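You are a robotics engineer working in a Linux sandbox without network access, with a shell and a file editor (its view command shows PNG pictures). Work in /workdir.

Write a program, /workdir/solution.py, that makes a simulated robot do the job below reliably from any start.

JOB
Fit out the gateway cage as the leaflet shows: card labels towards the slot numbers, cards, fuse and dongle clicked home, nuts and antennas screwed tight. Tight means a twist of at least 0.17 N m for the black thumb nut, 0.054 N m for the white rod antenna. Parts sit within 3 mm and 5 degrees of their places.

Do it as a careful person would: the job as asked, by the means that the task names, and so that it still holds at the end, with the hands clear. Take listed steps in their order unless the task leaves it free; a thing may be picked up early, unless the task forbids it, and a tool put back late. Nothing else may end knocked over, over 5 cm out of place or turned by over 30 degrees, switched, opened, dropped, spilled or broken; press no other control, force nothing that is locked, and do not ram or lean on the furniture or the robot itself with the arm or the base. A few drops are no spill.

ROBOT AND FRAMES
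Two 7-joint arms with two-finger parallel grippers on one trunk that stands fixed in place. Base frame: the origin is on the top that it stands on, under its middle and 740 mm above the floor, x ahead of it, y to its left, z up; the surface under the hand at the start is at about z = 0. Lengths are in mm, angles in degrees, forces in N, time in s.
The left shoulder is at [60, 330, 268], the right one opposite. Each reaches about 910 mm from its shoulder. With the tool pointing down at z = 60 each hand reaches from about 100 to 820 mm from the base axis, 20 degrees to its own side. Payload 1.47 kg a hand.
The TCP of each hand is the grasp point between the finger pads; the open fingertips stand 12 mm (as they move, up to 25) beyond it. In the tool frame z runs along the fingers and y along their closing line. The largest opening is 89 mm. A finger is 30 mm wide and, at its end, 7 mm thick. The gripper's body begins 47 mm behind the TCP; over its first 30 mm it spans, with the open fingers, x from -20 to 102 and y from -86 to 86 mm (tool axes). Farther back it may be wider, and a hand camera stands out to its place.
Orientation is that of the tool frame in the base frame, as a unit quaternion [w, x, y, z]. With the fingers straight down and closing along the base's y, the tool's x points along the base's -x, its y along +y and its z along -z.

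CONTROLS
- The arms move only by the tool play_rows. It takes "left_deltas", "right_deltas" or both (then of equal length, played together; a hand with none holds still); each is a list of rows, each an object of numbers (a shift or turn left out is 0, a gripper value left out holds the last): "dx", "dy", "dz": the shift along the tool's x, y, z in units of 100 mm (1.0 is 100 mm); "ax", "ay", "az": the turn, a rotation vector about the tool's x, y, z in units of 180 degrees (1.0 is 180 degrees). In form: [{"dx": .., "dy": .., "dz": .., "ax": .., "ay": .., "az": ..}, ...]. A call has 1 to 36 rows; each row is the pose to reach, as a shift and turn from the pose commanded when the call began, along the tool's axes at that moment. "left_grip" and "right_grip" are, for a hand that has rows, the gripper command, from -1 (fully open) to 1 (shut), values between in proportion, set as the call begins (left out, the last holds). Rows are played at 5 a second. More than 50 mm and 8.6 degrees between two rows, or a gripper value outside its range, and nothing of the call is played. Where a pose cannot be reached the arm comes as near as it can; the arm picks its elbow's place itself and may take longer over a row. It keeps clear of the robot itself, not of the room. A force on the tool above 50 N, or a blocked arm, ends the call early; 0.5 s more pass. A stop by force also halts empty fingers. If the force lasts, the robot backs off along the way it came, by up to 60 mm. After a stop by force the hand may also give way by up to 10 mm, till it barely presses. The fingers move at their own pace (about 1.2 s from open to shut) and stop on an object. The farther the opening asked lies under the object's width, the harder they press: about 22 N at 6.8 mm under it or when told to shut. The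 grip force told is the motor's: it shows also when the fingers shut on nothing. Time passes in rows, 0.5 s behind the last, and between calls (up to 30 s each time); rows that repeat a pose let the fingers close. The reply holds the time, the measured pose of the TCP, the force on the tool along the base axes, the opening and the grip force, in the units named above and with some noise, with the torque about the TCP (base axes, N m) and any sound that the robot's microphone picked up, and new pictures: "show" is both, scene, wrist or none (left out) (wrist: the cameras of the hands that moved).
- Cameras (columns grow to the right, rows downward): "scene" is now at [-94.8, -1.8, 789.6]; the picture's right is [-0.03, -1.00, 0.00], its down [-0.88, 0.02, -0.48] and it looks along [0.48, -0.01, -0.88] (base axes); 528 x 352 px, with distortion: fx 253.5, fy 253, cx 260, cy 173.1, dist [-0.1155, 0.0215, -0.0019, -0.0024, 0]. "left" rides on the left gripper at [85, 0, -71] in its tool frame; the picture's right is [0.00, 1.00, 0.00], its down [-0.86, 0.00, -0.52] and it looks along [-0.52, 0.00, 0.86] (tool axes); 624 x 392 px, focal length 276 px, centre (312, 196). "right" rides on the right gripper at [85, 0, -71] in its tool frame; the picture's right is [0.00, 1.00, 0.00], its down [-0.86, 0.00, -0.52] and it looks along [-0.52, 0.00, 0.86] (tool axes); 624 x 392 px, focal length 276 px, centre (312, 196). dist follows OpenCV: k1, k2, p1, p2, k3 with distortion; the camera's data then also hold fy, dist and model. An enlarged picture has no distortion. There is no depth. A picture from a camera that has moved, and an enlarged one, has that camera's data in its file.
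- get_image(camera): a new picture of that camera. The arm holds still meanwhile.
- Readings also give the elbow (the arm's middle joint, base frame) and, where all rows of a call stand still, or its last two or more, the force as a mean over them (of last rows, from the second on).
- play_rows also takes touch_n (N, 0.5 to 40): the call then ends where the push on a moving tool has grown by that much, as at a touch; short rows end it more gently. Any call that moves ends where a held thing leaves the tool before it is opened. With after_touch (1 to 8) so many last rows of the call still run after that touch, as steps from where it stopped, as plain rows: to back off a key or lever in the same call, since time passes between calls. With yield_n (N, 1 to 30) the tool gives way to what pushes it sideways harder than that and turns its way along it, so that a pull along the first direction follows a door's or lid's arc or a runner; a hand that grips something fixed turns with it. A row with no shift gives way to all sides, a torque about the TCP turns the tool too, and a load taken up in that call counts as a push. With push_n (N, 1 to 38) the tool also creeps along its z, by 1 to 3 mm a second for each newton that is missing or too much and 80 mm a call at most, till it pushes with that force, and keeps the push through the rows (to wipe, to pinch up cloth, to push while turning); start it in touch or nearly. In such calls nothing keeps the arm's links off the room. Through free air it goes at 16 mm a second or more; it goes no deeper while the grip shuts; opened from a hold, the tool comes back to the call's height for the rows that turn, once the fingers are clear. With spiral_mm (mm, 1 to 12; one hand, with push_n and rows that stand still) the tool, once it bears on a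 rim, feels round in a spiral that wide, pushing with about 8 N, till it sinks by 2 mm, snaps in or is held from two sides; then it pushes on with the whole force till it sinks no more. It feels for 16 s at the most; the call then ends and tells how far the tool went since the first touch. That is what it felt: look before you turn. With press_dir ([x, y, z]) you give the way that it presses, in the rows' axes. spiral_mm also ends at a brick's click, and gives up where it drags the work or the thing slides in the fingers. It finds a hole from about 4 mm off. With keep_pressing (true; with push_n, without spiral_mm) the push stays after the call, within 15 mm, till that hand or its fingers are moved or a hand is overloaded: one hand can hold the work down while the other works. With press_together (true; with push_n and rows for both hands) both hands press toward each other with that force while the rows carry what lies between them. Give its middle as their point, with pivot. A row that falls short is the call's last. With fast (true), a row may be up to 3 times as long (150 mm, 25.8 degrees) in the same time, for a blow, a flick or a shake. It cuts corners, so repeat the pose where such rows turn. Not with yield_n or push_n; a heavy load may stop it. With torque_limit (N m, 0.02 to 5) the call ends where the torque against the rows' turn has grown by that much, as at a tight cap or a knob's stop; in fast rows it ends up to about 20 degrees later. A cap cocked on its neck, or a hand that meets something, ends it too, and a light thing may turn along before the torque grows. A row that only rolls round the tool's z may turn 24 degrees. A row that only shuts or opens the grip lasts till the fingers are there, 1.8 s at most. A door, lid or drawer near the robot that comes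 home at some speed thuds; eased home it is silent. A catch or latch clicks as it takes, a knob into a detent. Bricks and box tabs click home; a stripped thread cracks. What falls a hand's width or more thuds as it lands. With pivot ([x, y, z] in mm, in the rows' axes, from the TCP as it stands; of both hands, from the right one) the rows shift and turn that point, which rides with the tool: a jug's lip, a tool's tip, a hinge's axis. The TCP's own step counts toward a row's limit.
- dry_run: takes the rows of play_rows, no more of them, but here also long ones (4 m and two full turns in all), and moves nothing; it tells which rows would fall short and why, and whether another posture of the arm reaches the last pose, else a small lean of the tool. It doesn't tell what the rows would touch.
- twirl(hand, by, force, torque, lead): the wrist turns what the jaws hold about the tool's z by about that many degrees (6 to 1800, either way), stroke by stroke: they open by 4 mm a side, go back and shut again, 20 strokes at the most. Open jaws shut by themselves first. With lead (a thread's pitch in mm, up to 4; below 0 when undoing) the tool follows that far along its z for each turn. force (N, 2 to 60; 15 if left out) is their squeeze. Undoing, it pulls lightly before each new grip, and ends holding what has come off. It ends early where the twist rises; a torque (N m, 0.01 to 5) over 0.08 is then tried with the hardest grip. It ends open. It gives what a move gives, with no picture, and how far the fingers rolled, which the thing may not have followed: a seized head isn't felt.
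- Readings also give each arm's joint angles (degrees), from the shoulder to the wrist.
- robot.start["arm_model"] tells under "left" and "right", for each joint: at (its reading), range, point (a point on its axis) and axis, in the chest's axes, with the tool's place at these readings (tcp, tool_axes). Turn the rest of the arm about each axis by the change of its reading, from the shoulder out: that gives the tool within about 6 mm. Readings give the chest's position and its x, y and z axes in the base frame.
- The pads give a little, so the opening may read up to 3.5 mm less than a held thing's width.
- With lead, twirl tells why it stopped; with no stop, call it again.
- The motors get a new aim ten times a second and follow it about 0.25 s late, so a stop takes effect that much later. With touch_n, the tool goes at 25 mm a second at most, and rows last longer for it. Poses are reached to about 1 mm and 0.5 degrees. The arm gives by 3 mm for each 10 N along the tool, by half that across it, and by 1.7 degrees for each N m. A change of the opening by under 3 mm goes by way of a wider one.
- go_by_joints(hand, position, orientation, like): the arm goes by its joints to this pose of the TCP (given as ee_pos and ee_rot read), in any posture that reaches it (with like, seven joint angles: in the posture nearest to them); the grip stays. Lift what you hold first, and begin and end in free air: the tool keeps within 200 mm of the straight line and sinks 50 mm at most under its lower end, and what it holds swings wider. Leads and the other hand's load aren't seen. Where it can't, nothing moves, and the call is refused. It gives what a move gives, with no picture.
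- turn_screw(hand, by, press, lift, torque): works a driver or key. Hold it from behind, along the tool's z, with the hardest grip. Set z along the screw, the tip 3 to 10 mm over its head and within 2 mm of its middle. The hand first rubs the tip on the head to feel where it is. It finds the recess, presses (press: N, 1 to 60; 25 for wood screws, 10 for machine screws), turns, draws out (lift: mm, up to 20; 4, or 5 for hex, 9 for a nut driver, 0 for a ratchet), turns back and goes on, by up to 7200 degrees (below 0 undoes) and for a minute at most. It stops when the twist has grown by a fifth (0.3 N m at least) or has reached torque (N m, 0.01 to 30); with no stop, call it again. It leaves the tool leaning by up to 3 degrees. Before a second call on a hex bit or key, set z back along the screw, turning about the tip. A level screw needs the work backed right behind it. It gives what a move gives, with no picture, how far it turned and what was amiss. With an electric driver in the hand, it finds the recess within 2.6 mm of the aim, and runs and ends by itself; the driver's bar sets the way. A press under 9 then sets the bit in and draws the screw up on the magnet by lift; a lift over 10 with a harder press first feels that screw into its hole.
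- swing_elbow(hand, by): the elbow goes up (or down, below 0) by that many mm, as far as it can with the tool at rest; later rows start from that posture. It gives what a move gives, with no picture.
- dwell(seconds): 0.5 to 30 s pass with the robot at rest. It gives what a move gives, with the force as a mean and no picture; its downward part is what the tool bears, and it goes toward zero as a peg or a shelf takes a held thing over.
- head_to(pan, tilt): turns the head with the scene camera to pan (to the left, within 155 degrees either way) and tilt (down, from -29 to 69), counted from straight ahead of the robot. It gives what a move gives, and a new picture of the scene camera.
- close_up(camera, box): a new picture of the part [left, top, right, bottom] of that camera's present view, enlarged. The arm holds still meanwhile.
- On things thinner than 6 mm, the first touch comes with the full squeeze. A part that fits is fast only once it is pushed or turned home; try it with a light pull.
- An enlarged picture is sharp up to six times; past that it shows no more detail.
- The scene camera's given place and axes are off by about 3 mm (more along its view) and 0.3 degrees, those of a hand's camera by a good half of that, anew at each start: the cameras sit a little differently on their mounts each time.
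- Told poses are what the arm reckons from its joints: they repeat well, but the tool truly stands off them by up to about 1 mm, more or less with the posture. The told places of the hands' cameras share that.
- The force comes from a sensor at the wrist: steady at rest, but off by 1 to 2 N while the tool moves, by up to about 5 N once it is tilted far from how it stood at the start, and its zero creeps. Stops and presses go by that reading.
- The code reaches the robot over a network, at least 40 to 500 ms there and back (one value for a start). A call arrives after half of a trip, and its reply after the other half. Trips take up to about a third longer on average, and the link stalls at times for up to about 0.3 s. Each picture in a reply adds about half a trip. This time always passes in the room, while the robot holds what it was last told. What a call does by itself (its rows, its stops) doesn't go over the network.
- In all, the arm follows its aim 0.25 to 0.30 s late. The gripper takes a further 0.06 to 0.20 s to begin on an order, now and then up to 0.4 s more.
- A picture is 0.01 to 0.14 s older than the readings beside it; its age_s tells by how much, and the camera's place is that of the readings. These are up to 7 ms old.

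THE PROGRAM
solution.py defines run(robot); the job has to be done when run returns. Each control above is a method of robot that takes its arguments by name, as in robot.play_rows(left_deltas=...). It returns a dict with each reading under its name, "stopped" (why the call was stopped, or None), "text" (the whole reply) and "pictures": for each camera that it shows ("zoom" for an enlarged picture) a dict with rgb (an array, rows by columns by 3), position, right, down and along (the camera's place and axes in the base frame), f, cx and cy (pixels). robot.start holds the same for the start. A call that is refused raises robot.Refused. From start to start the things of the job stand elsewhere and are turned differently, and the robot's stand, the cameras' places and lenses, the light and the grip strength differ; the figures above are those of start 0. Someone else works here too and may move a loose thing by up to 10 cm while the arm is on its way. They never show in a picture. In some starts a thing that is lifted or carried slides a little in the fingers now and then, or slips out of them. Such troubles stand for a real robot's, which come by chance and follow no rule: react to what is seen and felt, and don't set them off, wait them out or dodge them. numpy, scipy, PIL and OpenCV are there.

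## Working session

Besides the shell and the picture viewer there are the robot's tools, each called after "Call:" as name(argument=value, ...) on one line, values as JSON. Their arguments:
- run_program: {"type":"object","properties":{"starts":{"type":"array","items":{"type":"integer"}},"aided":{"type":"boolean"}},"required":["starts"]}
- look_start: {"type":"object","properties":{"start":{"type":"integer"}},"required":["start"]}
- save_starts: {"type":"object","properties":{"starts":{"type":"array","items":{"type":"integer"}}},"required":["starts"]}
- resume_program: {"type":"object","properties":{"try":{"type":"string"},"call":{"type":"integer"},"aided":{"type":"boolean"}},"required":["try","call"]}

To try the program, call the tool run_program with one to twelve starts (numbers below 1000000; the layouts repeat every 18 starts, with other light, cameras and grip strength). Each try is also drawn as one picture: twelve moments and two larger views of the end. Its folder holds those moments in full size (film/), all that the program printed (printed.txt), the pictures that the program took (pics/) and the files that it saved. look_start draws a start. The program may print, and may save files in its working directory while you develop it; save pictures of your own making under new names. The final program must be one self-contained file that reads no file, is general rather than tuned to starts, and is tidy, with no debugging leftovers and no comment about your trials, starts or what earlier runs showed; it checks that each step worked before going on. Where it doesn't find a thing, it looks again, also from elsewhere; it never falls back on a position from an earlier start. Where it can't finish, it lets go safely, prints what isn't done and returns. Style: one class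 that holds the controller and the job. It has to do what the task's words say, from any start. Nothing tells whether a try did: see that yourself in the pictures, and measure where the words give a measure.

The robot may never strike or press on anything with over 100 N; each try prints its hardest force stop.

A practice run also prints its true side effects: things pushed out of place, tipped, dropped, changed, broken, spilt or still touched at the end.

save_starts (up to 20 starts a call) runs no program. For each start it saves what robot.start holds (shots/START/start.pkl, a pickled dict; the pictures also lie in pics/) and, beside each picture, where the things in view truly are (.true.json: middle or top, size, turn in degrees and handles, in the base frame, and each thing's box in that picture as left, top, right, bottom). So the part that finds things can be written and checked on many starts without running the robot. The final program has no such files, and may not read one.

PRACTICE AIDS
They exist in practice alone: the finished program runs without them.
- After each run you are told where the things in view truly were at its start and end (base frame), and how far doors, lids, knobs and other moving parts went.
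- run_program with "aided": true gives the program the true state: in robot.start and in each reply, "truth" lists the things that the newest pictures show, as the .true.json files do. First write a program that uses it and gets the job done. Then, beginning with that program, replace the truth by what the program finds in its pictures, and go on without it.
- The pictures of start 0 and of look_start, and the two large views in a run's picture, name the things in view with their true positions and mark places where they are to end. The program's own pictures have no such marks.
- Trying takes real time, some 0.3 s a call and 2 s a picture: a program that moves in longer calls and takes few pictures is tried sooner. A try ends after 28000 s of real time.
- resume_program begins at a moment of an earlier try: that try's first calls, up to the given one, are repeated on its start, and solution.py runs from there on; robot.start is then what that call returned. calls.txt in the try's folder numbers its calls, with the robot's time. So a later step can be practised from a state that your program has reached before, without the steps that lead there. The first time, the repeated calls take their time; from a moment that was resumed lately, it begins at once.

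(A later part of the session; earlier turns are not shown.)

Call:
run_program(starts=[18,27,29,22,23,25,34,35])

```text
start 18: the program ran to its end; ended at 2580 s after 1231 calls; force stops 0; side effects: none; picture: runs/029_start18/film.png
truly, at the start (base frame, mm): gateway cage middle [336.0, -60.0, 51.0], turned -90.0 degrees; white dust filter middle [408.0, -421.0, 48.0], turned -90.0 degrees; fan cassette middle [397.0, -336.0, 48.0], turned -36.0 degrees; lock bar middle [264.0, 224.0, 16.0], turned -90.0 degrees; red supply card middle [408.0, 185.0, 48.0], turned -90.0 degrees; green input card middle [206.0, -186.0, 12.0], turned 167.0 degrees; yellow radio card middle [488.0, 351.0, 49.0], turned 133.0 degrees; black logic card middle [429.0, -201.0, 38.0], turned -89.0 degrees; green input card middle [359.0, 130.0, 48.0], turned -72.0 degrees; blue network card middle [485.0, 60.0, 12.0], turned -25.0 degrees; orange radio card middle [408.0, 225.0, 48.0], turned -90.0 degrees; black thumb nut middle [189.0, -47.0, 9.0], turned -115.0 degrees; black thumb nut middle [163.0, 207.0, 9.0], turned 164.0 degrees; brown fuse carrier middle [486.0, -75.0, 17.0], turned -39.0 degrees; purple licence dongle middle [286.0, -370.0, 26.0], turned -90.0 degrees; white rod antenna middle [286.0, -265.0, 36.0], turned -90.0 degrees
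truly, at the end (base frame, mm): gateway cage middle [336.0, -60.0, 51.0], turned -90.0 degrees; white dust filter middle [336.0, 37.0, 54.0], turned 90.0 degrees; fan cassette middle [336.0, 17.0, 54.0], turned -90.0 degrees; lock bar middle [289.0, -60.0, 85.0], turned -90.0 degrees; red supply card middle [336.0, -9.0, 54.0], turned -90.0 degrees; green input card middle [336.0, -105.0, 54.0], turned -90.0 degrees; yellow radio card middle [336.0, -57.0, 54.0], turned -90.0 degrees; black logic card middle [336.0, -81.0, 54.0], turned -90.0 degrees; green input card middle [336.0, -33.0, 54.0], turned -90.0 degrees; blue network card middle [336.0, -129.0, 54.0], turned -90.0 degrees; orange radio card middle [336.0, -153.0, 54.0], turned -90.0 degrees; black thumb nut middle [289.0, 55.0, 98.0], turned -123.0 degrees; black thumb nut middle [289.0, -174.0, 98.0], turned -165.0 degrees; brown fuse carrier middle [376.0, -9.0, 97.0], turned -23.0 degrees; purple licence dongle middle [376.0, -81.0, 102.0], turned -91.0 degrees; white rod antenna middle [376.0, -57.0, 116.0], turned -34.0 degrees
the cage is fitted out

start 27: the program ran to its end; ended at 2947 s after 1811 calls; force stops 0; side effects: none; picture: runs/029_start27/film.png
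truly, at the start (base frame, mm): gateway cage middle [336.0, -160.0, 51.0], turned -90.0 degrees; white dust filter middle [408.0, -521.0, 48.0], turned -90.0 degrees; lock bar middle [264.0, 125.0, 16.0], turned -90.0 degrees; red supply card middle [408.0, 84.0, 48.0], turned -91.0 degrees; green input card middle [453.0, -161.0, 8.0], turned 177.0 degrees; yellow radio card middle [492.0, 252.0, 49.0], turned -47.0 degrees; black logic card middle [217.0, -114.0, 8.0], turned -16.0 degrees; green input card middle [409.0, 164.0, 48.0], turned -91.0 degrees; blue network card middle [246.0, 35.0, 20.0], turned 180.0 degrees; orange radio card middle [626.0, 118.0, 8.0], turned -1.0 degrees; black thumb nut middle [316.0, 50.0, 13.0], turned 20.0 degrees; black thumb nut middle [160.0, 25.0, 9.0], turned 77.0 degrees; brown fuse carrier middle [419.0, -301.0, 17.0], turned 107.0 degrees; purple licence dongle middle [286.0, -470.0, 26.0], turned -90.0 degrees; white rod antenna middle [286.0, -365.0, 36.0], turned -90.0 degrees; white rod antenna middle [286.0, -415.0, 36.0], turned -90.0 degrees
truly, at the end (base frame, mm): gateway cage middle [336.0, -160.0, 51.0], turned -90.0 degrees; white dust filter middle [335.0, -63.0, 54.0], turned 90.0 degrees; fan cassette middle [335.0, -83.0, 54.0], turned -90.0 degrees; lock bar middle [289.0, -161.0, 85.0], turned -90.0 degrees; red supply card middle [336.0, -109.0, 54.0], turned -90.0 degrees; green input card middle [336.0, -133.0, 54.0], turned -90.0 degrees; yellow radio card middle [336.0, -157.0, 54.0], turned -90.0 degrees; black logic card middle [336.0, -181.0, 54.0], turned -90.0 degrees; green input card middle [336.0, -205.0, 54.0], turned -90.0 degrees; blue network card middle [336.0, -229.0, 54.0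], turned -90.0 degrees; orange radio card middle [336.0, -253.0, 54.0], turned -90.0 degrees; black thumb nut middle [516.0, 134.0, 11.0], turned -105.0 degrees; black thumb nut middle [288.0, -46.0, 98.0], turned 19.0 degrees; brown fuse carrier middle [419.0, -301.0, 17.0], turned 107.0 degrees; purple licence dongle middle [286.0, -470.0, 26.0], turned -90.0 degrees; white rod antenna middle [286.0, -365.0, 36.0], turned -90.0 degrees
not done: nut 2, fuse, dongle, antenna of slot 3, antenna of

start 29: the program ran to its end; ended at 3000 s after 1592 calls; force stops 0; side effects: none; picture: runs/029_start29/film.png
truly, at the start (base frame, mm): gateway cage middle [247.0, 28.0, 51.0], turned -3.0 degrees; white dust filter middle [358.0, -371.0, 48.0], turned -90.0 degrees; fan cassette middle [387.0, -252.0, 48.0], turned 8.0 degrees; lock bar middle [214.0, 275.0, 16.0], turned -90.0 degrees; red supply card middle [358.0, 235.0, 48.0], turned -90.0 degrees; green input card middle [434.0, -123.0, 8.0], turned -80.0 degrees; yellow radio card middle [603.0, 275.0, 8.0], turned -33.0 degrees; black logic card middle [153.0, -164.0, 12.0], turned 136.0 degrees; green input card middle [455.0, 81.0, 8.0], turned 0.0 degrees; blue network card middle [281.0, 291.0, 44.0], turned -17.0 degrees; orange radio card middle [358.0, 274.0, 48.0], turned -90.0 degrees; black thumb nut middle [74.0, 146.0, 9.0], turned 120.0 degrees; black thumb nut middle [148.0, 199.0, 9.0], turned -1.0 degrees; brown fuse carrier middle [29.0, -222.0, 17.0], turned 173.0 degrees; purple licence dongle middle [236.0, -320.0, 26.0], turned -90.0 degrees; white rod antenna middle [236.0, -215.0, 36.0], turned -90.0 degrees
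truly, at the end (base frame, mm): gateway cage middle [247.0, 28.0, 51.0], turned -3.0 degrees; white dust filter middle [150.0, 34.0, 54.0], turned 177.0 degrees; fan cassette middle [169.0, 33.0, 54.0], turned -3.0 degrees; lock bar middle [243.0, -19.0, 85.0], turned -3.0 degrees; red supply card middle [196.0, 31.0, 54.0], turned -3.0 degrees; green input card middle [292.0, 26.0, 54.0], turned -3.0 degrees; yellow radio card middle [244.0, 29.0, 54.0], turned -3.0 degrees; black logic card middle [268.0, 27.0, 54.0], turned -3.0 degrees; green input card middle [220.0, 30.0, 54.0], turned -3.0 degrees; blue network card middle [316.0, 24.0, 54.0], turned -3.0 degrees; orange radio card middle [340.0, 23.0, 54.0], turned -3.0 degrees; black thumb nut middle [496.0, -419.0, 11.0], turned -76.0 degrees; black thumb nut middle [130.0, -12.0, 98.0], turned 104.0 degrees; brown fuse carrier middle [29.0, -222.0, 17.0], turned 173.0 degrees; purple licence dongle middle [236.0, -320.0, 26.0], turned -90.0 degrees; white rod antenna middle [236.0, -215.0, 36.0], turned -90.0 degrees
not done: nut 2, fuse, dongle, antenna of slot 3, antenna of

start 22: the program ran to its end; ended at 2528 s after 1151 calls; force stops 0; side effects: none; picture: runs/029_start22/film.png
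truly, at the start (base frame, mm): gateway cage middle [336.0, -160.0, 51.0], turned -90.0 degrees; white dust filter middle [408.0, -521.0, 48.0], turned -90.0 degrees; fan cassette middle [504.0, -314.0, 44.0], turned 3.0 degrees; lock bar middle [264.0, 125.0, 16.0], turned -90.0 degrees; red supply card middle [408.0, 85.0, 48.0], turned -90.0 degrees; green input card middle [229.0, -514.0, 17.0], turned 129.0 degrees; yellow radio card middle [204.0, 207.0, 17.0], turned 122.0 degrees; black logic card middle [448.0, -223.0, 11.0], turned -168.0 degrees; green input card middle [408.0, 165.0, 48.0], turned -90.0 degrees; blue network card middle [609.0, 117.0, 8.0], turned -19.0 degrees; orange radio card middle [202.0, -166.0, 8.0], turned -175.0 degrees; black thumb nut middle [298.0, 109.0, 13.0], turned 85.0 degrees; black thumb nut middle [306.0, 205.0, 13.0], turned 10.0 degrees; brown fuse carrier middle [578.0, -516.0, 17.0], turned 164.0 degrees; purple licence dongle middle [290.0, -470.0, 27.0], turned -90.0 degrees; white rod antenna middle [286.0, -365.0, 36.0], turned -90.0 degrees
truly, at the end (base frame, mm): gateway cage middle [336.0, -160.0, 51.0], turned -90.0 degrees; white dust filter middle [336.0, -63.0, 54.0], turned 90.0 degrees; fan cassette middle [336.0, -83.0, 54.0], turned 90.0 degrees; lock bar middle [288.0, -160.0, 85.0], turned -90.0 degrees; red supply card middle [336.0, -109.0, 54.0], turned -90.0 degrees; green input card middle [336.0, -205.0, 54.0], turned -90.0 degrees; yellow radio card middle [336.0, -157.0, 54.0], turned -90.0 degrees; black logic card middle [336.0, -181.0, 54.0], turned -90.0 degrees; green input card middle [336.0, -133.0, 54.0], turned -90.0 degrees; blue network card middle [336.0, -229.0,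 54.0], turned -90.0 degrees; orange radio card middle [336.0, -253.0, 54.0], turned -90.0 degrees; black thumb nut middle [289.0, -274.0, 98.0], turned 16.0 degrees; black thumb nut middle [289.0, -45.0, 98.0], turned -113.0 degrees; brown fuse carrier middle [376.0, -109.0, 97.0], turned 178.0 degrees; purple licence dongle middle [376.0, -181.0, 102.0], turned -91.0 degrees; white rod antenna middle [376.0, -157.0, 116.0], turned -30.0 degrees
the cage is fitted out

start 23: the program ran to its end; ended at 2695 s after 1136 calls; force stops 0; side effects: none; picture: runs/029_start23/film.png
truly, at the start (base frame, mm): gateway cage middle [324.0, -143.0, 51.0], turned -87.0 degrees; white dust filter middle [417.0, -502.0, 48.0], turned -85.0 degrees; fan cassette middle [331.0, -407.0, 48.0], turned -170.0 degrees; lock bar middle [264.0, 125.0, 16.0], turned -90.0 degrees; red supply card middle [408.0, 85.0, 48.0], turned -90.0 degrees; green input card middle [270.0, -614.0, 12.0], turned 90.0 degrees; yellow radio card middle [117.0, 66.0, 21.0], turned -134.0 degrees; black logic card middle [219.0, -348.0, 12.0], turned -176.0 degrees; green input card middle [154.0, 137.0, 8.0], turned 23.0 degrees; blue network card middle [476.0, -126.0, 8.0], turned -177.0 degrees; orange radio card middle [408.0, 125.0, 48.0], turned -90.0 degrees; black thumb nut middle [315.0, 41.0, 13.0], turned 41.0 degrees; black thumb nut middle [422.0, 187.0, 13.0], turned -117.0 degrees; brown fuse carrier middle [403.0, -573.0, 17.0], turned -47.0 degrees; purple licence dongle middle [291.0, -461.0, 26.0], turned -85.0 degrees; white rod antenna middle [282.0, -356.0, 36.0], turned -85.0 degrees
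truly, at the end (base frame, mm): gateway cage middle [323.0, -141.0, 51.0], turned -87.0 degrees; white dust filter middle [317.0, -44.0, 54.0], turned 93.0 degrees; fan cassette middle [318.0, -64.0, 54.0], turned -87.0 degrees; lock bar middle [276.0, -144.0, 85.0], turned -86.0 degrees; red supply card middle [320.0, -90.0, 54.0], turned -87.0 degrees; green input card middle [325.0, -186.0, 54.0], turned -87.0 degrees; yellow radio card middle [322.0, -138.0, 54.0], turned -87.0 degrees; black logic card middle [324.0, -162.0, 54.0], turned -87.0 degrees; green input card middle [321.0, -114.0, 54.0], turned -87.0 degrees; blue network card middle [326.0, -210.0, 54.0], turned -87.0 degrees; orange radio card middle [328.0, -234.0, 54.0], turned -87.0 degrees; black thumb nut middle [282.0, -258.0, 98.0], turned -18.0 degrees; black thumb nut middle [269.0, -29.0, 98.0], turned 142.0 degrees; brown fuse carrier middle [360.0, -88.0, 97.0], turned 73.0 degrees; purple licence dongle middle [364.0, -159.0, 102.0], turned -86.0 degrees; white rod antenna middle [362.0, -136.0, 116.0], turned -61.0 degrees
the cage is fitted out

start 25: the program ran to its end; ended at 2411 s after 1248 calls; force stops 0; side effects: none; picture: runs/029_start25/film.png
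truly, at the start (base frame, mm): gateway cage middle [336.0, 40.0, 51.0], turned -90.0 degrees; white dust filter middle [408.0, -321.0, 48.0], turned -90.0 degrees; fan cassette middle [469.0, -44.0, 44.0], turned -125.0 degrees; lock bar middle [264.0, 325.0, 16.0], turned -90.0 degrees; red supply card middle [208.0, 280.0, 16.0], turned 156.0 degrees; green input card middle [467.0, 112.0, 8.0], turned 48.0 degrees; yellow radio card middle [365.0, 467.0, 12.0], turned 93.0 degrees; black logic card middle [571.0, -277.0, 8.0], turned -155.0 degrees; green input card middle [202.0, 140.0, 8.0], turned -16.0 degrees; blue network card middle [408.0, 245.0, 48.0], turned -90.0 degrees; orange radio card middle [408.0, 325.0, 48.0], turned -90.0 degrees; black thumb nut middle [587.0, 287.0, 9.0], turned 124.0 degrees; black thumb nut middle [214.0, 45.0, 9.0], turned 101.0 degrees; purple licence dongle middle [286.0, -270.0, 26.0], turned -90.0 degrees; white rod antenna middle [286.0, -165.0, 36.0], turned -90.0 degrees; white rod antenna middle [286.0, -215.0, 36.0], turned -90.0 degrees
truly, at the end (base frame, mm): gateway cage middle [335.0, 40.0, 51.0], turned -90.0 degrees; white dust filter middle [335.0, 137.0, 54.0], turned -90.0 degrees; fan cassette middle [335.0, 118.0, 54.0], turned -90.0 degrees; lock bar middle [288.0, 39.0, 85.0], turned -89.0 degrees; red supply card middle [335.0, 90.0, 54.0], turned -90.0 degrees; green input card middle [335.0, -5.0, 54.0], turned -90.0 degrees; yellow radio card middle [335.0, 43.0, 54.0], turned -90.0 degrees; black logic card middle [335.0, 19.0, 54.0], turned -90.0 degrees; green input card middle [335.0, 66.0, 54.0], turned -90.0 degrees; blue network card middle [335.0, -29.0, 54.0], turned -90.0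 degrees; orange radio card middle [335.0, -53.0, 54.0], turned -90.0 degrees; black thumb nut middle [288.0, 154.0, 98.0], turned 2.0 degrees; black thumb nut middle [288.0, -75.0, 98.0], turned 8.0 degrees; brown fuse carrier middle [375.0, 91.0, 97.0], turned 48.0 degrees; purple licence dongle middle [375.0, 19.0, 102.0], turned -89.0 degrees; white rod antenna middle [375.0, 43.0, 116.0], turned 172.0 degrees
the cage is fitted out

start 34: the program ran to its end; ended at 2652 s after 1083 calls; force stops 0; side effects: none; picture: runs/029_start34/film.png
truly, at the start (base frame, mm): gateway cage middle [305.0, -196.0, 51.0], turned 151.0 degrees; white dust filter middle [408.0, -521.0, 48.0], turned -90.0 degrees; fan cassette middle [408.0, -465.0, 48.0], turned -90.0 degrees; lock bar middle [264.0, 125.0, 16.0], turned -90.0 degrees; red supply card middle [408.0, 85.0, 48.0], turned -90.0 degrees; green input card middle [499.0, -242.0, 8.0], turned 180.0 degrees; yellow radio card middle [183.0, 172.0, 12.0], turned 118.0 degrees; black logic card middle [233.0, -389.0, 13.0], turned 175.0 degrees; green input card middle [408.0, 165.0, 48.0], turned -90.0 degrees; blue network card middle [320.0, -38.0, 12.0], turned -103.0 degrees; orange radio card middle [408.0, 125.0, 48.0], turned -90.0 degrees; black thumb nut middle [156.0, -21.0, 9.0], turned -173.0 degrees; black thumb nut middle [514.0, 4.0, 9.0], turned 97.0 degrees; brown fuse carrier middle [434.0, -346.0, 21.0], turned 106.0 degrees; purple licence dongle middle [286.0, -470.0, 26.0], turned -90.0 degrees; white rod antenna middle [287.0, -364.0, 36.0], turned -90.0 degrees
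truly, at the end (base frame, mm): gateway cage middle [305.0, -196.0, 51.0], turned 151.0 degrees; white dust filter middle [390.0, -243.0, 54.0], turned -29.0 degrees; fan cassette middle [373.0, -233.0, 54.0], turned -29.0 degrees; lock bar middle [328.0, -155.0, 85.0], turned 151.0 degrees; red supply card middle [350.0, -221.0, 54.0], turned 151.0 degrees; green input card middle [329.0, -209.0, 54.0], turned 151.0 degrees; yellow radio card middle [308.0, -198.0, 54.0], turned 151.0 degrees; black logic card middle [287.0, -186.0, 54.0], turned 151.0 degrees; green input card middle [266.0, -174.0, 54.0], turned 151.0 degrees; blue network card middle [245.0, -163.0, 54.0], turned 151.0 degrees; orange radio card middle [224.0, -151.0, 54.0], turned 151.0 degrees; black thumb nut middle [428.0, -210.0, 98.0], turned -144.0 degrees; black thumb nut middle [228.0, -99.0, 98.0], turned -37.0 degrees; brown fuse carrier middle [331.0, -256.0, 97.0], turned 92.0 degrees; purple licence dongle middle [268.0, -221.0, 102.0], turned -28.0 degrees; white rod antenna middle [204.0, -186.0, 116.0], turned 166.0 degrees
the cage is fitted out

start 35: the program ran to its end; ended at 2326 s after 1103 calls; force stops 0; side effects: none; picture: runs/029_start35/film.png
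truly, at the start (base frame, mm): gateway cage middle [296.0, -162.0, 51.0], turned -81.0 degrees; white dust filter middle [408.0, -521.0, 48.0], turned -90.0 degrees; fan cassette middle [404.0, -594.0, 44.0], turned 81.0 degrees; lock bar middle [264.0, 125.0, 16.0], turned -90.0 degrees; red supply card middle [408.0, 85.0, 48.0], turned -90.0 degrees; green input card middle [455.0, -257.0, 8.0], turned -102.0 degrees; yellow radio card middle [554.0, 279.0, 8.0], turned 74.0 degrees; black logic card middle [445.0, -400.0, 48.0], turned 11.0 degrees; green input card middle [408.0, 165.0, 48.0], turned -90.0 degrees; blue network card middle [197.0, 178.0, 14.0], turned -157.0 degrees; orange radio card middle [461.0, -162.0, 8.0], turned -153.0 degrees; black thumb nut middle [375.0, 20.0, 13.0], turned 98.0 degrees; black thumb nut middle [183.0, 44.0, 9.0], turned -167.0 degrees; purple licence dongle middle [286.0, -470.0, 26.0], turned -90.0 degrees; white rod antenna middle [286.0, -365.0, 36.0], turned -90.0 degrees; white rod antenna middle [286.0, -415.0, 36.0], turned -90.0 degrees
truly, at the end (base frame, mm): gateway cage middle [296.0, -161.0, 51.0], turned -81.0 degrees; white dust filter middle [281.0, -66.0, 54.0], turned 99.0 degrees; fan cassette middle [285.0, -85.0, 54.0], turned 99.0 degrees; lock bar middle [249.0, -169.0, 85.0], turned -81.0 degrees; red supply card middle [288.0, -111.0, 54.0], turned -81.0 degrees; green input card middle [303.0, -206.0, 54.0], turned -81.0 degrees; yellow radio card middle [295.0, -158.0, 54.0], turned -81.0 degrees; black logic card middle [299.0, -182.0, 54.0], turned -81.0 degrees; green input card middle [292.0, -135.0, 54.0], turned -81.0 degrees; blue network card middle [307.0, -230.0, 54.0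], turned -81.0 degrees; orange radio card middle [310.0, -253.0, 54.0], turned -81.0 degrees; black thumb nut middle [267.0, -282.0, 98.0], turned -74.0 degrees; black thumb nut middle [232.0, -55.0, 98.0], turned 118.0 degrees; brown fuse carrier middle [328.0, -105.0, 97.0], turned -100.0 degrees; purple licence dongle middle [339.0, -176.0, 102.0], turned -81.0 degrees; white rod antenna middle [350.0, -247.0, 116.0], turned -67.0 degrees
the cage is fitted out
```

```bash
cd /workdir; for s in 18 22 23 25 34 35 27 29; do echo == $s; grep -E "SAY|REFUSED|crack" runs/029_start$s/log.txt | grep -v "is fitted" | cut -c1-130; done
```

```text
== 18
434 771 SAY the yellow card of slot 3 was wedged and has to be grasped anew
468 833 REFUSED go_by_joints [ 78.  -1.   0. 129.   4.  52. -20.] it found no way there; nothing moved
470 835 REFUSED go_by_joints [ 78.  -1.   0. 129.   4.  52. -20.] it found no way there; nothing moved
472 836 REFUSED go_by_joints [ 78.  -1.   0. 129.   4.  52. -20.] it found no way there; nothing moved
474 838 REFUSED go_by_joints [ 78.  -1.   0. 129.   4.  52. -20.] it found no way there; nothing moved
870 1612 REFUSED go_by_joints [ 69.  -8. -10. 127.  83.   6. -39.] it found no way there; nothing moved
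873 1615 REFUSED go_by_joints [ 65.  20.   0. 103.   1.  57. -10.] it found no way there; nothing moved
874 1615 REFUSED go_by_joints [ 66.   2.  -6. 116.  48.  30. -27.] it found no way there; nothing moved
875 1615 REFUSED go_by_joints [ 65.  20.   0. 103.   1.  57. -10.] it found no way there; nothing moved
876 1615 REFUSED go_by_joints [ 61. -13.  -9. 121.  79.  17. -37.] it found no way there; nothing moved
877 1615 REFUSED go_by_joints [ 65.  20.   0. 103.   1.  57. -10.] it found no way there; nothing moved
878 1615 REFUSED go_by_joints [ 65.  20.   0. 103.   0.  58. -70.] it found no way there; nothing moved
879 1615 REFUSED go_by_joints [ 65. -11. -10. 124.  81.  12. -54.] it found no way there; nothing moved
880 1615 REFUSED go_by_joints [ 65.  20.   0. 103.   0.  58. -70.] it found no way there; nothing moved
881 1615 REFUSED go_by_joints [ 68.  -3.  -8. 122.  69.  16. -60.] it found no way there; nothing moved
882 1615 REFUSED go_by_joints [ 65.  20.   0. 103.   0.  58. -70.] it found no way there; nothing moved
883 1615 REFUSED go_by_joints [ 48.  -6.  -3. 100.  27.  60. -43.] it found no way there; nothing moved
884 1615 REFUSED go_by_joints [ 65.  20.   0. 103.   0.  58. -70.] it found no way there; nothing moved
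885 1615 REFUSED go_by_joints [  66.   20.    0.  103.   -1.   57. -144.] it found no way there; nothing moved
886 1615 REFUSED go_by_joints [ 57. -10.  -7. 114.  60.  32. -72.] it found no way there; nothing moved
887 1615 REFUSED go_by_joints [  66.   20.    0.  103.   -1.   57. -144.] it found no way there; nothing moved
888 1615 REFUSED go_by_joints [ 65. -18. -12. 128. 100.   1. -56.] it found no way there; nothing moved
889 1615 REFUSED go_by_joints [  66.   20.    0.  103.   -1.   57. -144.] it found no way there; nothing moved
890 1615 REFUSED go_by_joints [ 66.  -0.  -7. 117.  55.  26. -97.] it found no way there; nothing moved
891 1615 REFUSED go_by_joints [  66.   20.    0.  103.   -1.   57. -144.] it found no way there; nothing moved
892 1615 REFUSED go_by_joints [ 79.  21. -15. 103.   7.  58. -59.] it found no way there; nothing moved
893 1615 REFUSED go_by_joints [ 61. -11. -12. 115.  66.  30. -45.] it found no way there; nothing moved
894 1615 REFUSED go_by_joints [ 79.  21. -15. 103.   7.  58. -59.] it found no way there; nothing moved
895 1615 REFUSED go_by_joints [ 74.   2. -14. 117.  56.  27. -55.] it found no way there; nothing moved
896 1615 REFUSED go_by_joints [ 79.  21. -15. 103.   7.  58. -59.] it found no way there; nothing moved
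897 1615 REFUSED go_by_joints [ 70.  -9. -14. 124.  82.  12. -52.] it found no way there; nothing moved
898 1615 REFUSED go_by_joints [ 79.  21. -15. 103.   7.  58. -59.] it found no way there; nothing moved
899 1615 REFUSED go_by_joints [ 66.  20.   0. 104.  -1.  56. 126.] it found no way there; nothing moved
900 1615 REFUSED go_by_joints [ 65.  -3.  -7. 119.  60.  23.  30.] it found no way there; nothing moved
901 1615 REFUSED go_by_joints [ 66.  20.   0. 104.  -1.  56. 126.] it found no way there; nothing moved
902 1615 REFUSED go_by_joints [ 64. -10.  -9. 122.  75.  16.   2.] it found no way there; nothing moved
903 1615 REFUSED go_by_joints [ 66.  20.   0. 104.  -1.  56. 126.] it found no way there; nothing moved
905 1624 REFUSED go_by_joints [ 66.  20.   0. 104.  -1.  56. 126.] it found no way there; nothing moved
905 1624 SAY there is no way to the seat of the nut 2
906 1624 REFUSED go_by_joints [ 76.  -3. -21. 131.  61.  37. -67.] it found no way there; nothing moved
907 1624 REFUSED go_by_joints [ 47. -15.  -3. 103.  32.  61. -45.] it found no way there; nothing moved
908 1624 REFUSED go_by_joints [ 63.  -5. -30. 134.  68.  22. -55.] it found no way there; nothing moved
909 1624 REFUSED go_by_joints [ 52. -13.  -4. 108.  39.  52. -49.] it found no way there; nothing moved
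910 1624 REFUSED go_by_joints [ 51.  12. -12. 115.  54.  54. -72.] it found no way there; nothing moved
997 1933 REFUSED go_by_joints [ 29.  13.   0. 107.   4.  66.  27.] it found no way there; nothing moved
== 22
534 930 SAY the blue card of slot 6 has moved
538 937 REFUSED go_by_joints [ -16.  -22.   16.  141.  105.  -11. -128.] it found no way there; nothing moved
541 941 REFUSED go_by_joints [ -53.  -13.  -20.  142.  158.  -44. -149.] it found no way there; nothing moved
745 1281 SAY the lock bar doesn't sit in its place
== 23
259 503 REFUSED go_by_joints [-140.  -11.   20.  143. -152.  -52.   40.] it found no way there; nothing moved
261 506 REFUSED go_by_joints [-140.  -11.   20.  143. -152.  -52.   40.] it found no way there; nothing moved
262 506 REFUSED go_by_joints [-140.  -11.   20.  143. -152.  -52.   40.] it found no way there; nothing moved
263 506 REFUSED go_by_joints [-140.  -11.   20.  143. -152.  -52.   40.] it found no way there; nothing moved
264 506 REFUSED go_by_joints [ -51.   11.  -42.  115. -164.  -74.  -11.] it found no way there; nothing moved
469 901 REFUSED go_by_joints [-44. -12.  14. 125. -53.   9. 103.] it found no way there; nothing moved
471 905 REFUSED go_by_joints [-37. -11.  13. 124. -48.  12. 100.] it found no way there; nothing moved
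472 905 REFUSED go_by_joints [-34. -10.  13. 124. -47.  12.  85.] it found no way there; nothing moved
473 905 REFUSED go_by_joints [-37. -11.  13. 124. -48.  12. 100.] it found no way there; nothing moved
475 909 REFUSED go_by_joints [ -8.  -5.   8. 118. -19.  29.  68.] it found no way there; nothing moved
476 909 REFUSED go_by_joints [-38. -12.  13. 124. -51.  12.  86.] it found no way there; nothing moved
477 909 REFUSED go_by_joints [-15. -16.  10. 128. -34.  19.  95.] it found no way there; nothing moved
478 909 REFUSED go_by_joints [-18. -14.  11. 134. -40.   7.  91.] it found no way there; nothing moved
479 909 REFUSED go_by_joints [-15. -16.  10. 128. -34.  19.  95.] it found no way there; nothing moved
480 909 REFUSED go_by_joints [-10. -14.   9. 131. -31.  16.  83.] it found no way there; nothing moved
481 909 REFUSED go_by_joints [-43. -16.  15. 136. -64.  -3. 102.] it found no way there; nothing moved
482 909 REFUSED go_by_joints [-47. -22.  12. 115. -52.  32.  72.] it found no way there; nothing moved
483 909 REFUSED go_by_joints [-14. -15.  10. 130. -34.  16.  83.] it found no way there; nothing moved
484 909 REFUSED go_by_joints [-14. -40.  13. 114.  -1.  62.  10.] it found no way there; nothing moved
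485 909 REFUSED go_by_joints [-44. -12.  11. 111. -37.  39.  30.] it found no way there; nothing moved
486 909 REFUSED go_by_joints [-21. -20.  24. 132. -19.  51.  20.] it found no way there; nothing moved
487 909 REFUSED go_by_joints [-40.  -0.  13. 123. -34.  20.  17.] it found no way there; nothing moved
488 909 REFUSED go_by_joints [-17. -14.  23. 105. -10.  50. -11.] it found no way there; nothing moved
489 909 REFUSED go_by_joints [-22.   2.   8. 111.  -6.  48. -20.] it found no way there; nothing moved
491 919 REFUSED go_by_joints [ -1.  -1.   4.  98.  15.  75. -67.] it found no way there; nothing moved
== 25
342 541 SAY there was no way to grasp the red card of slot 1
513 794 SAY the yellow card of slot 3 slipped out of the fingers
1055 1872 SAY the antenna of slot 3 slipped out of the fingers
1056 1873 SAY a move was stopped: stopped (left hand): the held thing left the tool; the commanded pose is now the measured one
== 34
1021 2364 REFUSED go_by_joints [ 57. -38. -25. 144.  89.  -3. -90.] it found no way there; nothing moved
1023 2368 REFUSED go_by_joints [ 88. -33. -36. 141. 133. -40. -72.] it found no way there; nothing moved
1025 2370 REFUSED go_by_joints [106. -32. -42. 144. 156. -62. -71.] it found no way there; nothing moved
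1027 2373 REFUSED go_by_joints [106. -32. -42. 144. 156. -62. -71.] it found no way there; nothing moved
1028 2373 REFUSED go_by_joints [ 105.  -32.  -42.  144.  156.  -62. -132.] it found no way there; nothing moved
1030 2375 REFUSED go_by_joints [ 105.  -32.  -42.  144.  156.  -62. -132.] it found no way there; nothing moved
1032 2376 REFUSED go_by_joints [ 105.  -32.  -42.  144.  156.  -62. -132.] it found no way there; nothing moved
== 35
773 1385 SAY the nut 1 didn't come tight
== 27
181 306 REFUSED go_by_joints [-25. -28.  10. 141. -87.  -4.  46.] it found no way there; nothing moved
182 306 REFUSED go_by_joints [-22. -28.   9. 136. -78.   6.  39.] it found no way there; nothing moved
183 306 REFUSED go_by_joints [ -7. -26.   7. 138. -62.  16.  20.] it found no way there; nothing moved
185 309 REFUSED go_by_joints [-17. -29.   5. 115. -45.  48.  18.] it found no way there; nothing moved
186 309 REFUSED go_by_joints [ -48.  -33.   12.  132. -101.   -7.   68.] it found no way there; nothing moved
187 309 REFUSED go_by_joints [-24. -29.   8. 129. -70.  18.  35.] it found no way there; nothing moved
188 309 REFUSED go_by_joints [ -4. -25.   7. 138. -57.  19.  15.] it found no way there; nothing moved
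189 309 REFUSED go_by_joints [-19. -26.  30. 137. -31.  33. -11.] it found no way there; nothing moved
190 309 REFUSED go_by_joints [-27. -28.  26. 133. -45.  28.   7.] it found no way there; nothing moved
192 311 REFUSED go_by_joints [  4. -22.  35. 136.  14.  63. -59.] it found no way there; nothing moved
193 311 REFUSED go_by_joints [-24. -29.  19. 114. -25.  58.  -1.] it found no way there; nothing moved
194 311 REFUSED go_by_joints [  4. -22.  35. 136.  14.  63. -59.] it found no way there; nothing moved
196 313 REFUSED go_by_joints [  4. -22.  35. 136.  14.  63. -59.] it found no way there; nothing moved
197 313 REFUSED go_by_joints [-31. -11.  75. 132.  67. -31. 104.] it found no way there; nothing moved
199 315 REFUSED go_by_joints [-10. -19.  53.  94.  72. -17.  88.] it found no way there; nothing moved
201 318 REFUSED go_by_joints [-15.  16.  62. 104. 132. -50. 138.] it found no way there; nothing moved
202 318 REFUSED go_by_joints [-11. -10.  46.  95.  90. -23. 103.] it found no way there; nothing moved
203 318 REFUSED go_by_joints [-10. -10.  47.  96.  92. -28. 106.] it found no way there; nothing moved
203 318 SAY there is no way to the seat of the fan
333 526 REFUSED go_by_joints [ 43.  -3.   8. 128.   7.  23.  56.] it found no way there; nothing moved
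335 528 REFUSED go_by_joints [ 34. -14.   4. 133.   5.  45.  83.] it found no way there; nothing moved
336 528 REFUSED go_by_joints [ 34. -14.   4. 134.   5.  45.  85.] it found no way there; nothing moved
405 622 REFUSED go_by_joints [  8. -32.   0.  72.   0. 115.  60.] it found no way there; nothing moved
433 671 REFUSED go_by_joints [ 12. -26.   1.  94.  -4.  60.  20.] it found no way there; nothing moved
451 694 REFUSED go_by_joints [ 52. -29.   4. 141.  18.  11.  48.] it found no way there; nothing moved
521 814 SAY the yellow card of slot 3 slipped out of the fingers
527 820 SAY the yellow card of slot 3 was wedged and has to be grasped anew
584 911 SAY a move was stopped: stopped in row 11 (right hand): the force on the tool changed by as much as was asked; the command
613 961 SAY a move was stopped: stopped in row 11 (right hand): the force on the tool changed by as much as was asked; the command
806 1266 REFUSED go_by_joints [ 97.  12. -80. 128. -59. -12.  47.] it found no way there; nothing moved
808 1268 REFUSED go_by_joints [ 74.   2. -19.  96.  -5.  69. 109.] it found no way there; nothing moved
809 1268 REFUSED go_by_joints [ 91.  15. -50. 114. -42.  22.  81.] it found no way there; nothing moved
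810 1268 REFUSED go_by_joints [ 91.  -0. -30.  99. -22.  57.  91.] it found no way there; nothing moved
811 1268 REFUSED go_by_joints [ 95.  16. -58. 116. -53.  12.  73.] it found no way there; nothing moved
812 1268 REFUSED go_by_joints [ 91.  -0. -30.  99. -22.  57.  91.] it found no way there; nothing moved
813 1268 REFUSED go_by_joints [ 72.  -1. -30. 100. -43.  58.  39.] it found no way there; nothing moved
814 1268 REFUSED go_by_joints [ 72.  -1. -30. 100. -43.  58.  39.] it found no way there; nothing moved
815 1268 REFUSED go_by_joints [ 93.  11. -42. 111. -57.  37.  40.] it found no way there; nothing moved
817 1271 REFUSED go_by_joints [ 86.  -2. -40. 101. -51.  46.  39.] it found no way there; nothing moved
818 1271 REFUSED go_by_joints [ 53.   1.   4.  95.  -5.  74. 124.] it found no way there; nothing moved
819 1271 REFUSED go_by_joints [ 76.   9. -45. 110. -56.  23.  59.] it found no way there; nothing moved
820 1271 REFUSED go_by_joints [ 63.  -2. -21.  92. -29.  32.  79.] it found no way there; nothing moved
821 1271 REFUSED go_by_joints [ 53.   1.   4.  95.  -5.  74. 124.] it found no way there; nothing moved
822 1271 REFUSED go_by_joints [ 70.   9. -36. 108. -47.  30.  66.] it found no way there; nothing moved
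823 1271 REFUSED go_by_joints [ 53.   1.   4.  95.  -5.  74. 124.] it found no way there; nothing moved
824 1271 REFUSED go_by_joints [ 78.  -1. -35. 101. -53.  47.  41.] it found no way there; nothing moved
825 1271 REFUSED go_by_joints [ 78.  -1. -35. 101. -53.  47.  41.] it found no way there; nothing moved
826 1271 REFUSED go_by_joints [ 78.  -1. -35. 101. -53.  47.  41.] it found no way there; nothing moved
827 1271 REFUSED go_by_joints [ 78.  -1. -35. 101. -53.  47.  41.] it found no way there; nothing moved
828 1271 REFUSED go_by_joints [ 73. -19. -17.  87. -19.  82.  68.] it found no way there; nothing moved
829 1271 REFUSED go_by_joints [ 44. -22. -24. 130.  -2.  49.  98.] it found no way there; nothing moved
830 1271 REFUSED go_by_joints [ 50.   3.  -9. 101. -13.  30.  79.] it found no way there; nothing moved
831 1271 REFUSED go_by_joints [ 20. -32.  16. 104. -29.  48. 103.] it found no way there; nothing moved
832 1271 REFUSED go_by_joints [ 73. -19. -17.  87. -19.  82.  68.] it found no way there; nothing moved
832 1271 SAY there is no place to put the yellow card of slot 3 down
833 1271 REFUSED go_by_joints [ 76.   9. -18. 101.   0.  64. 118.] it found no way there; nothing moved
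834 1271 REFUSED go_by_joints [ 76.   9. -18. 101.   0.  64. 118.] it found no way there; nothing moved
835 1271 REFUSED go_by_joints [ 76.   9. -18. 101.   0.  64. 118.] it found no way there; nothing moved
836 1271 REFUSED go_by_joints [ 86.  14. -46. 111. -41.  27.  79.] it found no way there; nothing moved
837 1271 REFUSED go_by_joints [ 76.   9. -18. 101.   0.  64. 118.] it found no way there; nothing moved
838 1271 REFUSED go_by_joints [ 64.   8. -18.  92. -68.  48.  46.] it found no way there; nothing moved
839 1271 REFUSED go_by_joints [ 86.  -2. -40. 101. -51.  46.  39.] it found no way there; nothing moved
840 1271 REFUSED go_by_joints [ 49.  -5. -10. 109. -47.  51.  31.] it found no way there; nothing moved
841 1271 REFUSED go_by_joints [ 86.  -2. -40. 101. -51.  46.  39.] it found no way there; nothing moved
842 1271 REFUSED go_by_joints [ 88.   2. -46.  96. -43.  51.  52.] it found no way there; nothing moved
843 1271 REFUSED go_by_joints [ 88.   2. -46.  96. -43.  51.  52.] it found no way there; nothing moved
844 1271 REFUSED go_by_joints [ 88.   2. -46.  96. -43.  51.  52.] it found no way there; nothing moved
845 1271 REFUSED go_by_joints [ 88.   2. -46.  96. -43.  51.  52.] it found no way there; nothing moved
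846 1271 REFUSED go_by_joints [ 78.  -1. -35. 101. -53.  47.  41.] it found no way there; nothing moved
847 1271 REFUSED go_by_joints [ 78.  -1. -35. 101. -53.  47.  41.] it found no way there; nothing moved
861 1303 SAY the yellow card of slot 3 was wedged and has to be grasped anew
925 1392 REFUSED go_by_joints [ 39.  -6.   8. 130.   6.  24.  55.] it found no way there; nothing moved
927 1394 REFUSED go_by_joints [ 33. -29.   0. 145.  -1.  64. 124.] it found no way there; nothing moved
929 1396 REFUSED go_by_joints [ 33. -29.   0. 145.  -1.  64. 124.] it found no way there; nothing moved
977 1473 SAY the orange card of slot 7 slipped out of the fingers
1091 1636 REFUSED go_by_joints [  61.   19.  -20.  144.  -19.  -50. -107.] it found no way there; nothing moved
1312 2093 SAY the nut 2 has to be grasped anew
1342 2152 SAY the nut 2 has to be grasped anew
1372 2213 SAY the nut 2 has to be grasped anew
1505 2426 SAY the nut 2 has to be grasped anew
1534 2481 SAY the nut 2 has to be grasped anew
1564 2536 SAY the nut 2 has to be grasped anew
1594 2592 SAY the nut 2 has to be grasped anew
1721 2781 SAY the nut 2 has to be grasped anew
1750 2834 SAY the nut 2 has to be grasped anew
1775 2879 SAY the nut 2 has to be grasped anew
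1803 2929 SAY the nut 2 has to be grasped anew
1811 2947 SAY not done: nut 2, fuse, dongle, antenna of slot 3, antenna of slot 7
== 29
337 611 REFUSED go_by_joints [ 65.   5.  15. 125.  16.  42. 114.] it found no way there; nothing moved
339 614 REFUSED go_by_joints [ 65.   5.  15. 125.  16.  42. 114.] it found no way there; nothing moved
341 616 REFUSED go_by_joints [ 65.   5.  15. 125.  16.  42. 114.] it found no way there; nothing moved
343 620 REFUSED go_by_joints [ 65.   5.  15. 125.  16.  42. 114.] it found no way there; nothing moved
346 624 REFUSED go_by_joints [ 59.  12.  15. 113.   3.  66. -62.] it found no way there; nothing moved
348 627 REFUSED go_by_joints [ 59.  12.  15. 113.   3.  66. -62.] it found no way there; nothing moved
350 629 REFUSED go_by_joints [ 59.  12.  15. 113.   3.  66. -62.] it found no way there; nothing moved
352 631 REFUSED go_by_joints [ 59.  12.  15. 113.   3.  66. -62.] it found no way there; nothing moved
370 673 REFUSED go_by_joints [ -8.   8.   0. 129.  42.  97. -90.] it found no way there; nothing moved
371 673 REFUSED go_by_joints [ 26. -12. -12. 133.  69.  54. -84.] it found no way there; nothing moved
372 673 REFUSED go_by_joints [ -8.   8.   0. 129.  42.  97. -90.] it found no way there; nothing moved
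373 673 REFUSED go_by_joints [  7. -19.  -7. 111.  44.  77. -54.] it found no way there; nothing moved
374 673 REFUSED go_by_joints [ -8.   8.   0. 129.  42.  97. -90.] it found no way there; nothing moved
375 673 REFUSED go_by_joints [ 21.  -9. -10. 132.  65.  61. -85.] it found no way there; nothing moved
376 673 REFUSED go_by_joints [ -8.   8.   0. 129.  42.  97. -90.] it found no way there; nothing moved
377 673 REFUSED go_by_joints [ -9.  -4.   0. 143.  41.  95. -92.] it found no way there; nothing moved
379 678 REFUSED go_by_joints [ -9.  -4.   0. 143.  41.  95. -92.] it found no way there; nothing moved
380 678 REFUSED go_by_joints [ 25. -18. -12. 139.  68.  55. -86.] it found no way there; nothing moved
381 678 REFUSED go_by_joints [ -9.  -4.   0. 143.  41.  95. -92.] it found no way there; nothing moved
722 1264 SAY the lock bar has moved
838 1470 SAY the nut 1 has to be grasped anew
864 1529 SAY the nut 1 has to be grasped anew
890 1582 SAY the nut 1 has to be grasped anew
1003 1790 REFUSED go_by_joints [ 78. -17.   0. 147.   0.  51.  45.] it found no way there; nothing moved
1004 1790 REFUSED go_by_joints [ 37. -34.  -4.  99.  31.  73.  27.] it found no way there; nothing moved
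1005 1790 REFUSED go_by_joints [ 78. -17.   0. 147.   0.  51.  45.] it found no way there; nothing moved
1006 1790 REFUSED go_by_joints [ 68. -34.  -6. 129.  53.  35.  52.] it found no way there; nothing moved
1007 1790 REFUSED go_by_joints [ 78. -17.   0. 147.   0.  51.  45.] it found no way there; nothing moved
1008 1790 REFUSED go_by_joints [ 78. -28.  -5. 141.  41.  32.  55.] it found no way there; nothing moved
1009 1790 REFUSED go_by_joints [ 78. -17.   0. 147.   0.  51.  45.] it found no way there; nothing moved
1010 1790 REFUSED go_by_joints [ 79. -17.   0. 147.  -1.  51. -13.] it found no way there; nothing moved
1011 1790 REFUSED go_by_joints [ 77. -36.  -8. 137.  67.  20.  47.] it found no way there; nothing moved
1012 1790 REFUSED go_by_joints [ 79. -17.   0. 147.  -1.  51. -13.] it found no way there; nothing moved
1013 1790 REFUSED go_by_joints [ 80. -40. -10. 138.  82.  10.  60.] it found no way there; nothing moved
1014 1790 REFUSED go_by_joints [ 79. -17.   0. 147.  -1.  51. -13.] it found no way there; nothing moved
1015 1790 REFUSED go_by_joints [ 79. -34.  -7. 140.  60.  21.  41.] it found no way there; nothing moved
1016 1790 REFUSED go_by_joints [ 79. -17.   0. 147.  -1.  51. -13.] it found no way there; nothing moved
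1017 1790 REFUSED go_by_joints [ 79. -40.  -8. 141.  84.   7.  73.] it found no way there; nothing moved
1018 1790 REFUSED go_by_joints [ 66. -35.  -3. 131.  59.  31.  61.] it found no way there; nothing moved
1019 1790 REFUSED go_by_joints [ 67. -28.   4. 140.  41.  35.  67.] it found no way there; nothing moved
1020 1790 REFUSED go_by_joints [ 66. -35.  -3. 131.  60.  30.  61.] it found no way there; nothing moved
1021 1790 REFUSED go_by_joints [ 62. -29.   3. 133.  39.  42.  61.] it found no way there; nothing moved
1022 1790 REFUSED go_by_joints [ 61. -21.  11. 140.  16.  50.  65.] it found no way there; nothing moved
1023 1790 REFUSED go_by_joints [ 94. -17. -15. 147.  -6.  52.  35.] it found no way there; nothing moved
1024 1790 REFUSED go_by_joints [ 90. -27. -14. 144.  34.  31.  50.] it found no way there; nothing moved
1025 1790 REFUSED go_by_joints [ 94. -17. -15. 147.  -6.  52.  35.] it found no way there; nothing moved
1026 1790 REFUSED go_by_joints [ 92. -31. -14. 147.  53.  18.  59.] it found no way there; nothing moved
1027 1790 REFUSED go_by_joints [ 94. -17. -15. 147.  -6.  52.  35.] it found no way there; nothing moved
1028 1790 REFUSED go_by_joints [ 85. -32. -13. 140.  52.  25.  55.] it found no way there; nothing moved
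1029 1790 REFUSED go_by_joints [ 94. -17. -15. 147.  -6.  52.  35.] it found no way there; nothing moved
1030 1790 REFUSED go_by_joints [ 78. -18.   0. 148.   2.  49. 148.] it found no way there; nothing moved
1031 1790 REFUSED go_by_joints [ 44. -34.  -4. 106.  36.  65.  45.] it found no way there; nothing moved
1032 1790 REFUSED go_by_joints [ 78. -18.   0. 148.   2.  49. 148.] it found no way there; nothing moved
1033 1790 REFUSED go_by_joints [ 81. -32.  -7. 144.  55.  21. 108.] it found no way there; nothing moved
1034 1790 REFUSED go_by_joints [ 78. -18.   0. 148.   2.  49. 148.] it found no way there; nothing moved
1035 1790 REFUSED go_by_joints [ 59. -32.  -5. 122.  39.  49.  75.] it found no way there; nothing moved
1036 1790 REFUSED go_by_joints [ 78. -18.   0. 148.   2.  49. 148.] it found no way there; nothing moved
1036 1790 SAY there is no way to the seat of the nut 1
1037 1790 REFUSED go_by_joints [  9.  -7.  -2. 131.  17.  43.  32.] it found no way there; nothing moved
1038 1790 REFUSED go_by_joints [ 55. -29.  -8. 140.  69.  11.  60.] it found no way there; nothing moved
1039 1790 REFUSED go_by_joints [ 16. -10.  -3. 133.  24.  38.  37.] it found no way there; nothing moved
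1040 1790 REFUSED go_by_joints [ 60. -36.  -9. 128.  70.  24.  56.] it found no way there; nothing moved
1041 1790 REFUSED go_by_joints [  4.  -5.  -1. 131.  11.  45.  30.] it found no way there; nothing moved
1042 1790 REFUSED go_by_joints [ 34. -19.  -6. 137.  45.  24.  48.] it found no way there; nothing moved
1043 1790 REFUSED go_by_joints [ 40. -21.  -6. 138.  52.  20.  52.] it found no way there; nothing moved
1044 1790 REFUSED go_by_joints [ 52. -30.  -4. 136.  67.  17.  59.] it found no way there; nothing moved
1144 2141 SAY the nut 2 has to be grasped anew
1169 2193 SAY the nut 2 has to be grasped anew
1194 2250 SAY the nut 2 has to be grasped anew
1310 2458 SAY the nut 2 has to be grasped anew
1335 2510 SAY the nut 2 has to be grasped anew
1361 2565 SAY the nut 2 has to be grasped anew
1386 2617 SAY the nut 2 has to be grasped anew
1507 2824 SAY the nut 2 has to be grasped anew
1533 2875 SAY the nut 2 has to be grasped anew
1559 2927 SAY the nut 2 has to be grasped anew
1585 2981 SAY the nut 2 has to be grasped anew
1592 3000 SAY not done: nut 2, fuse, dongle, antenna of slot 3, antenna of slot 7
```

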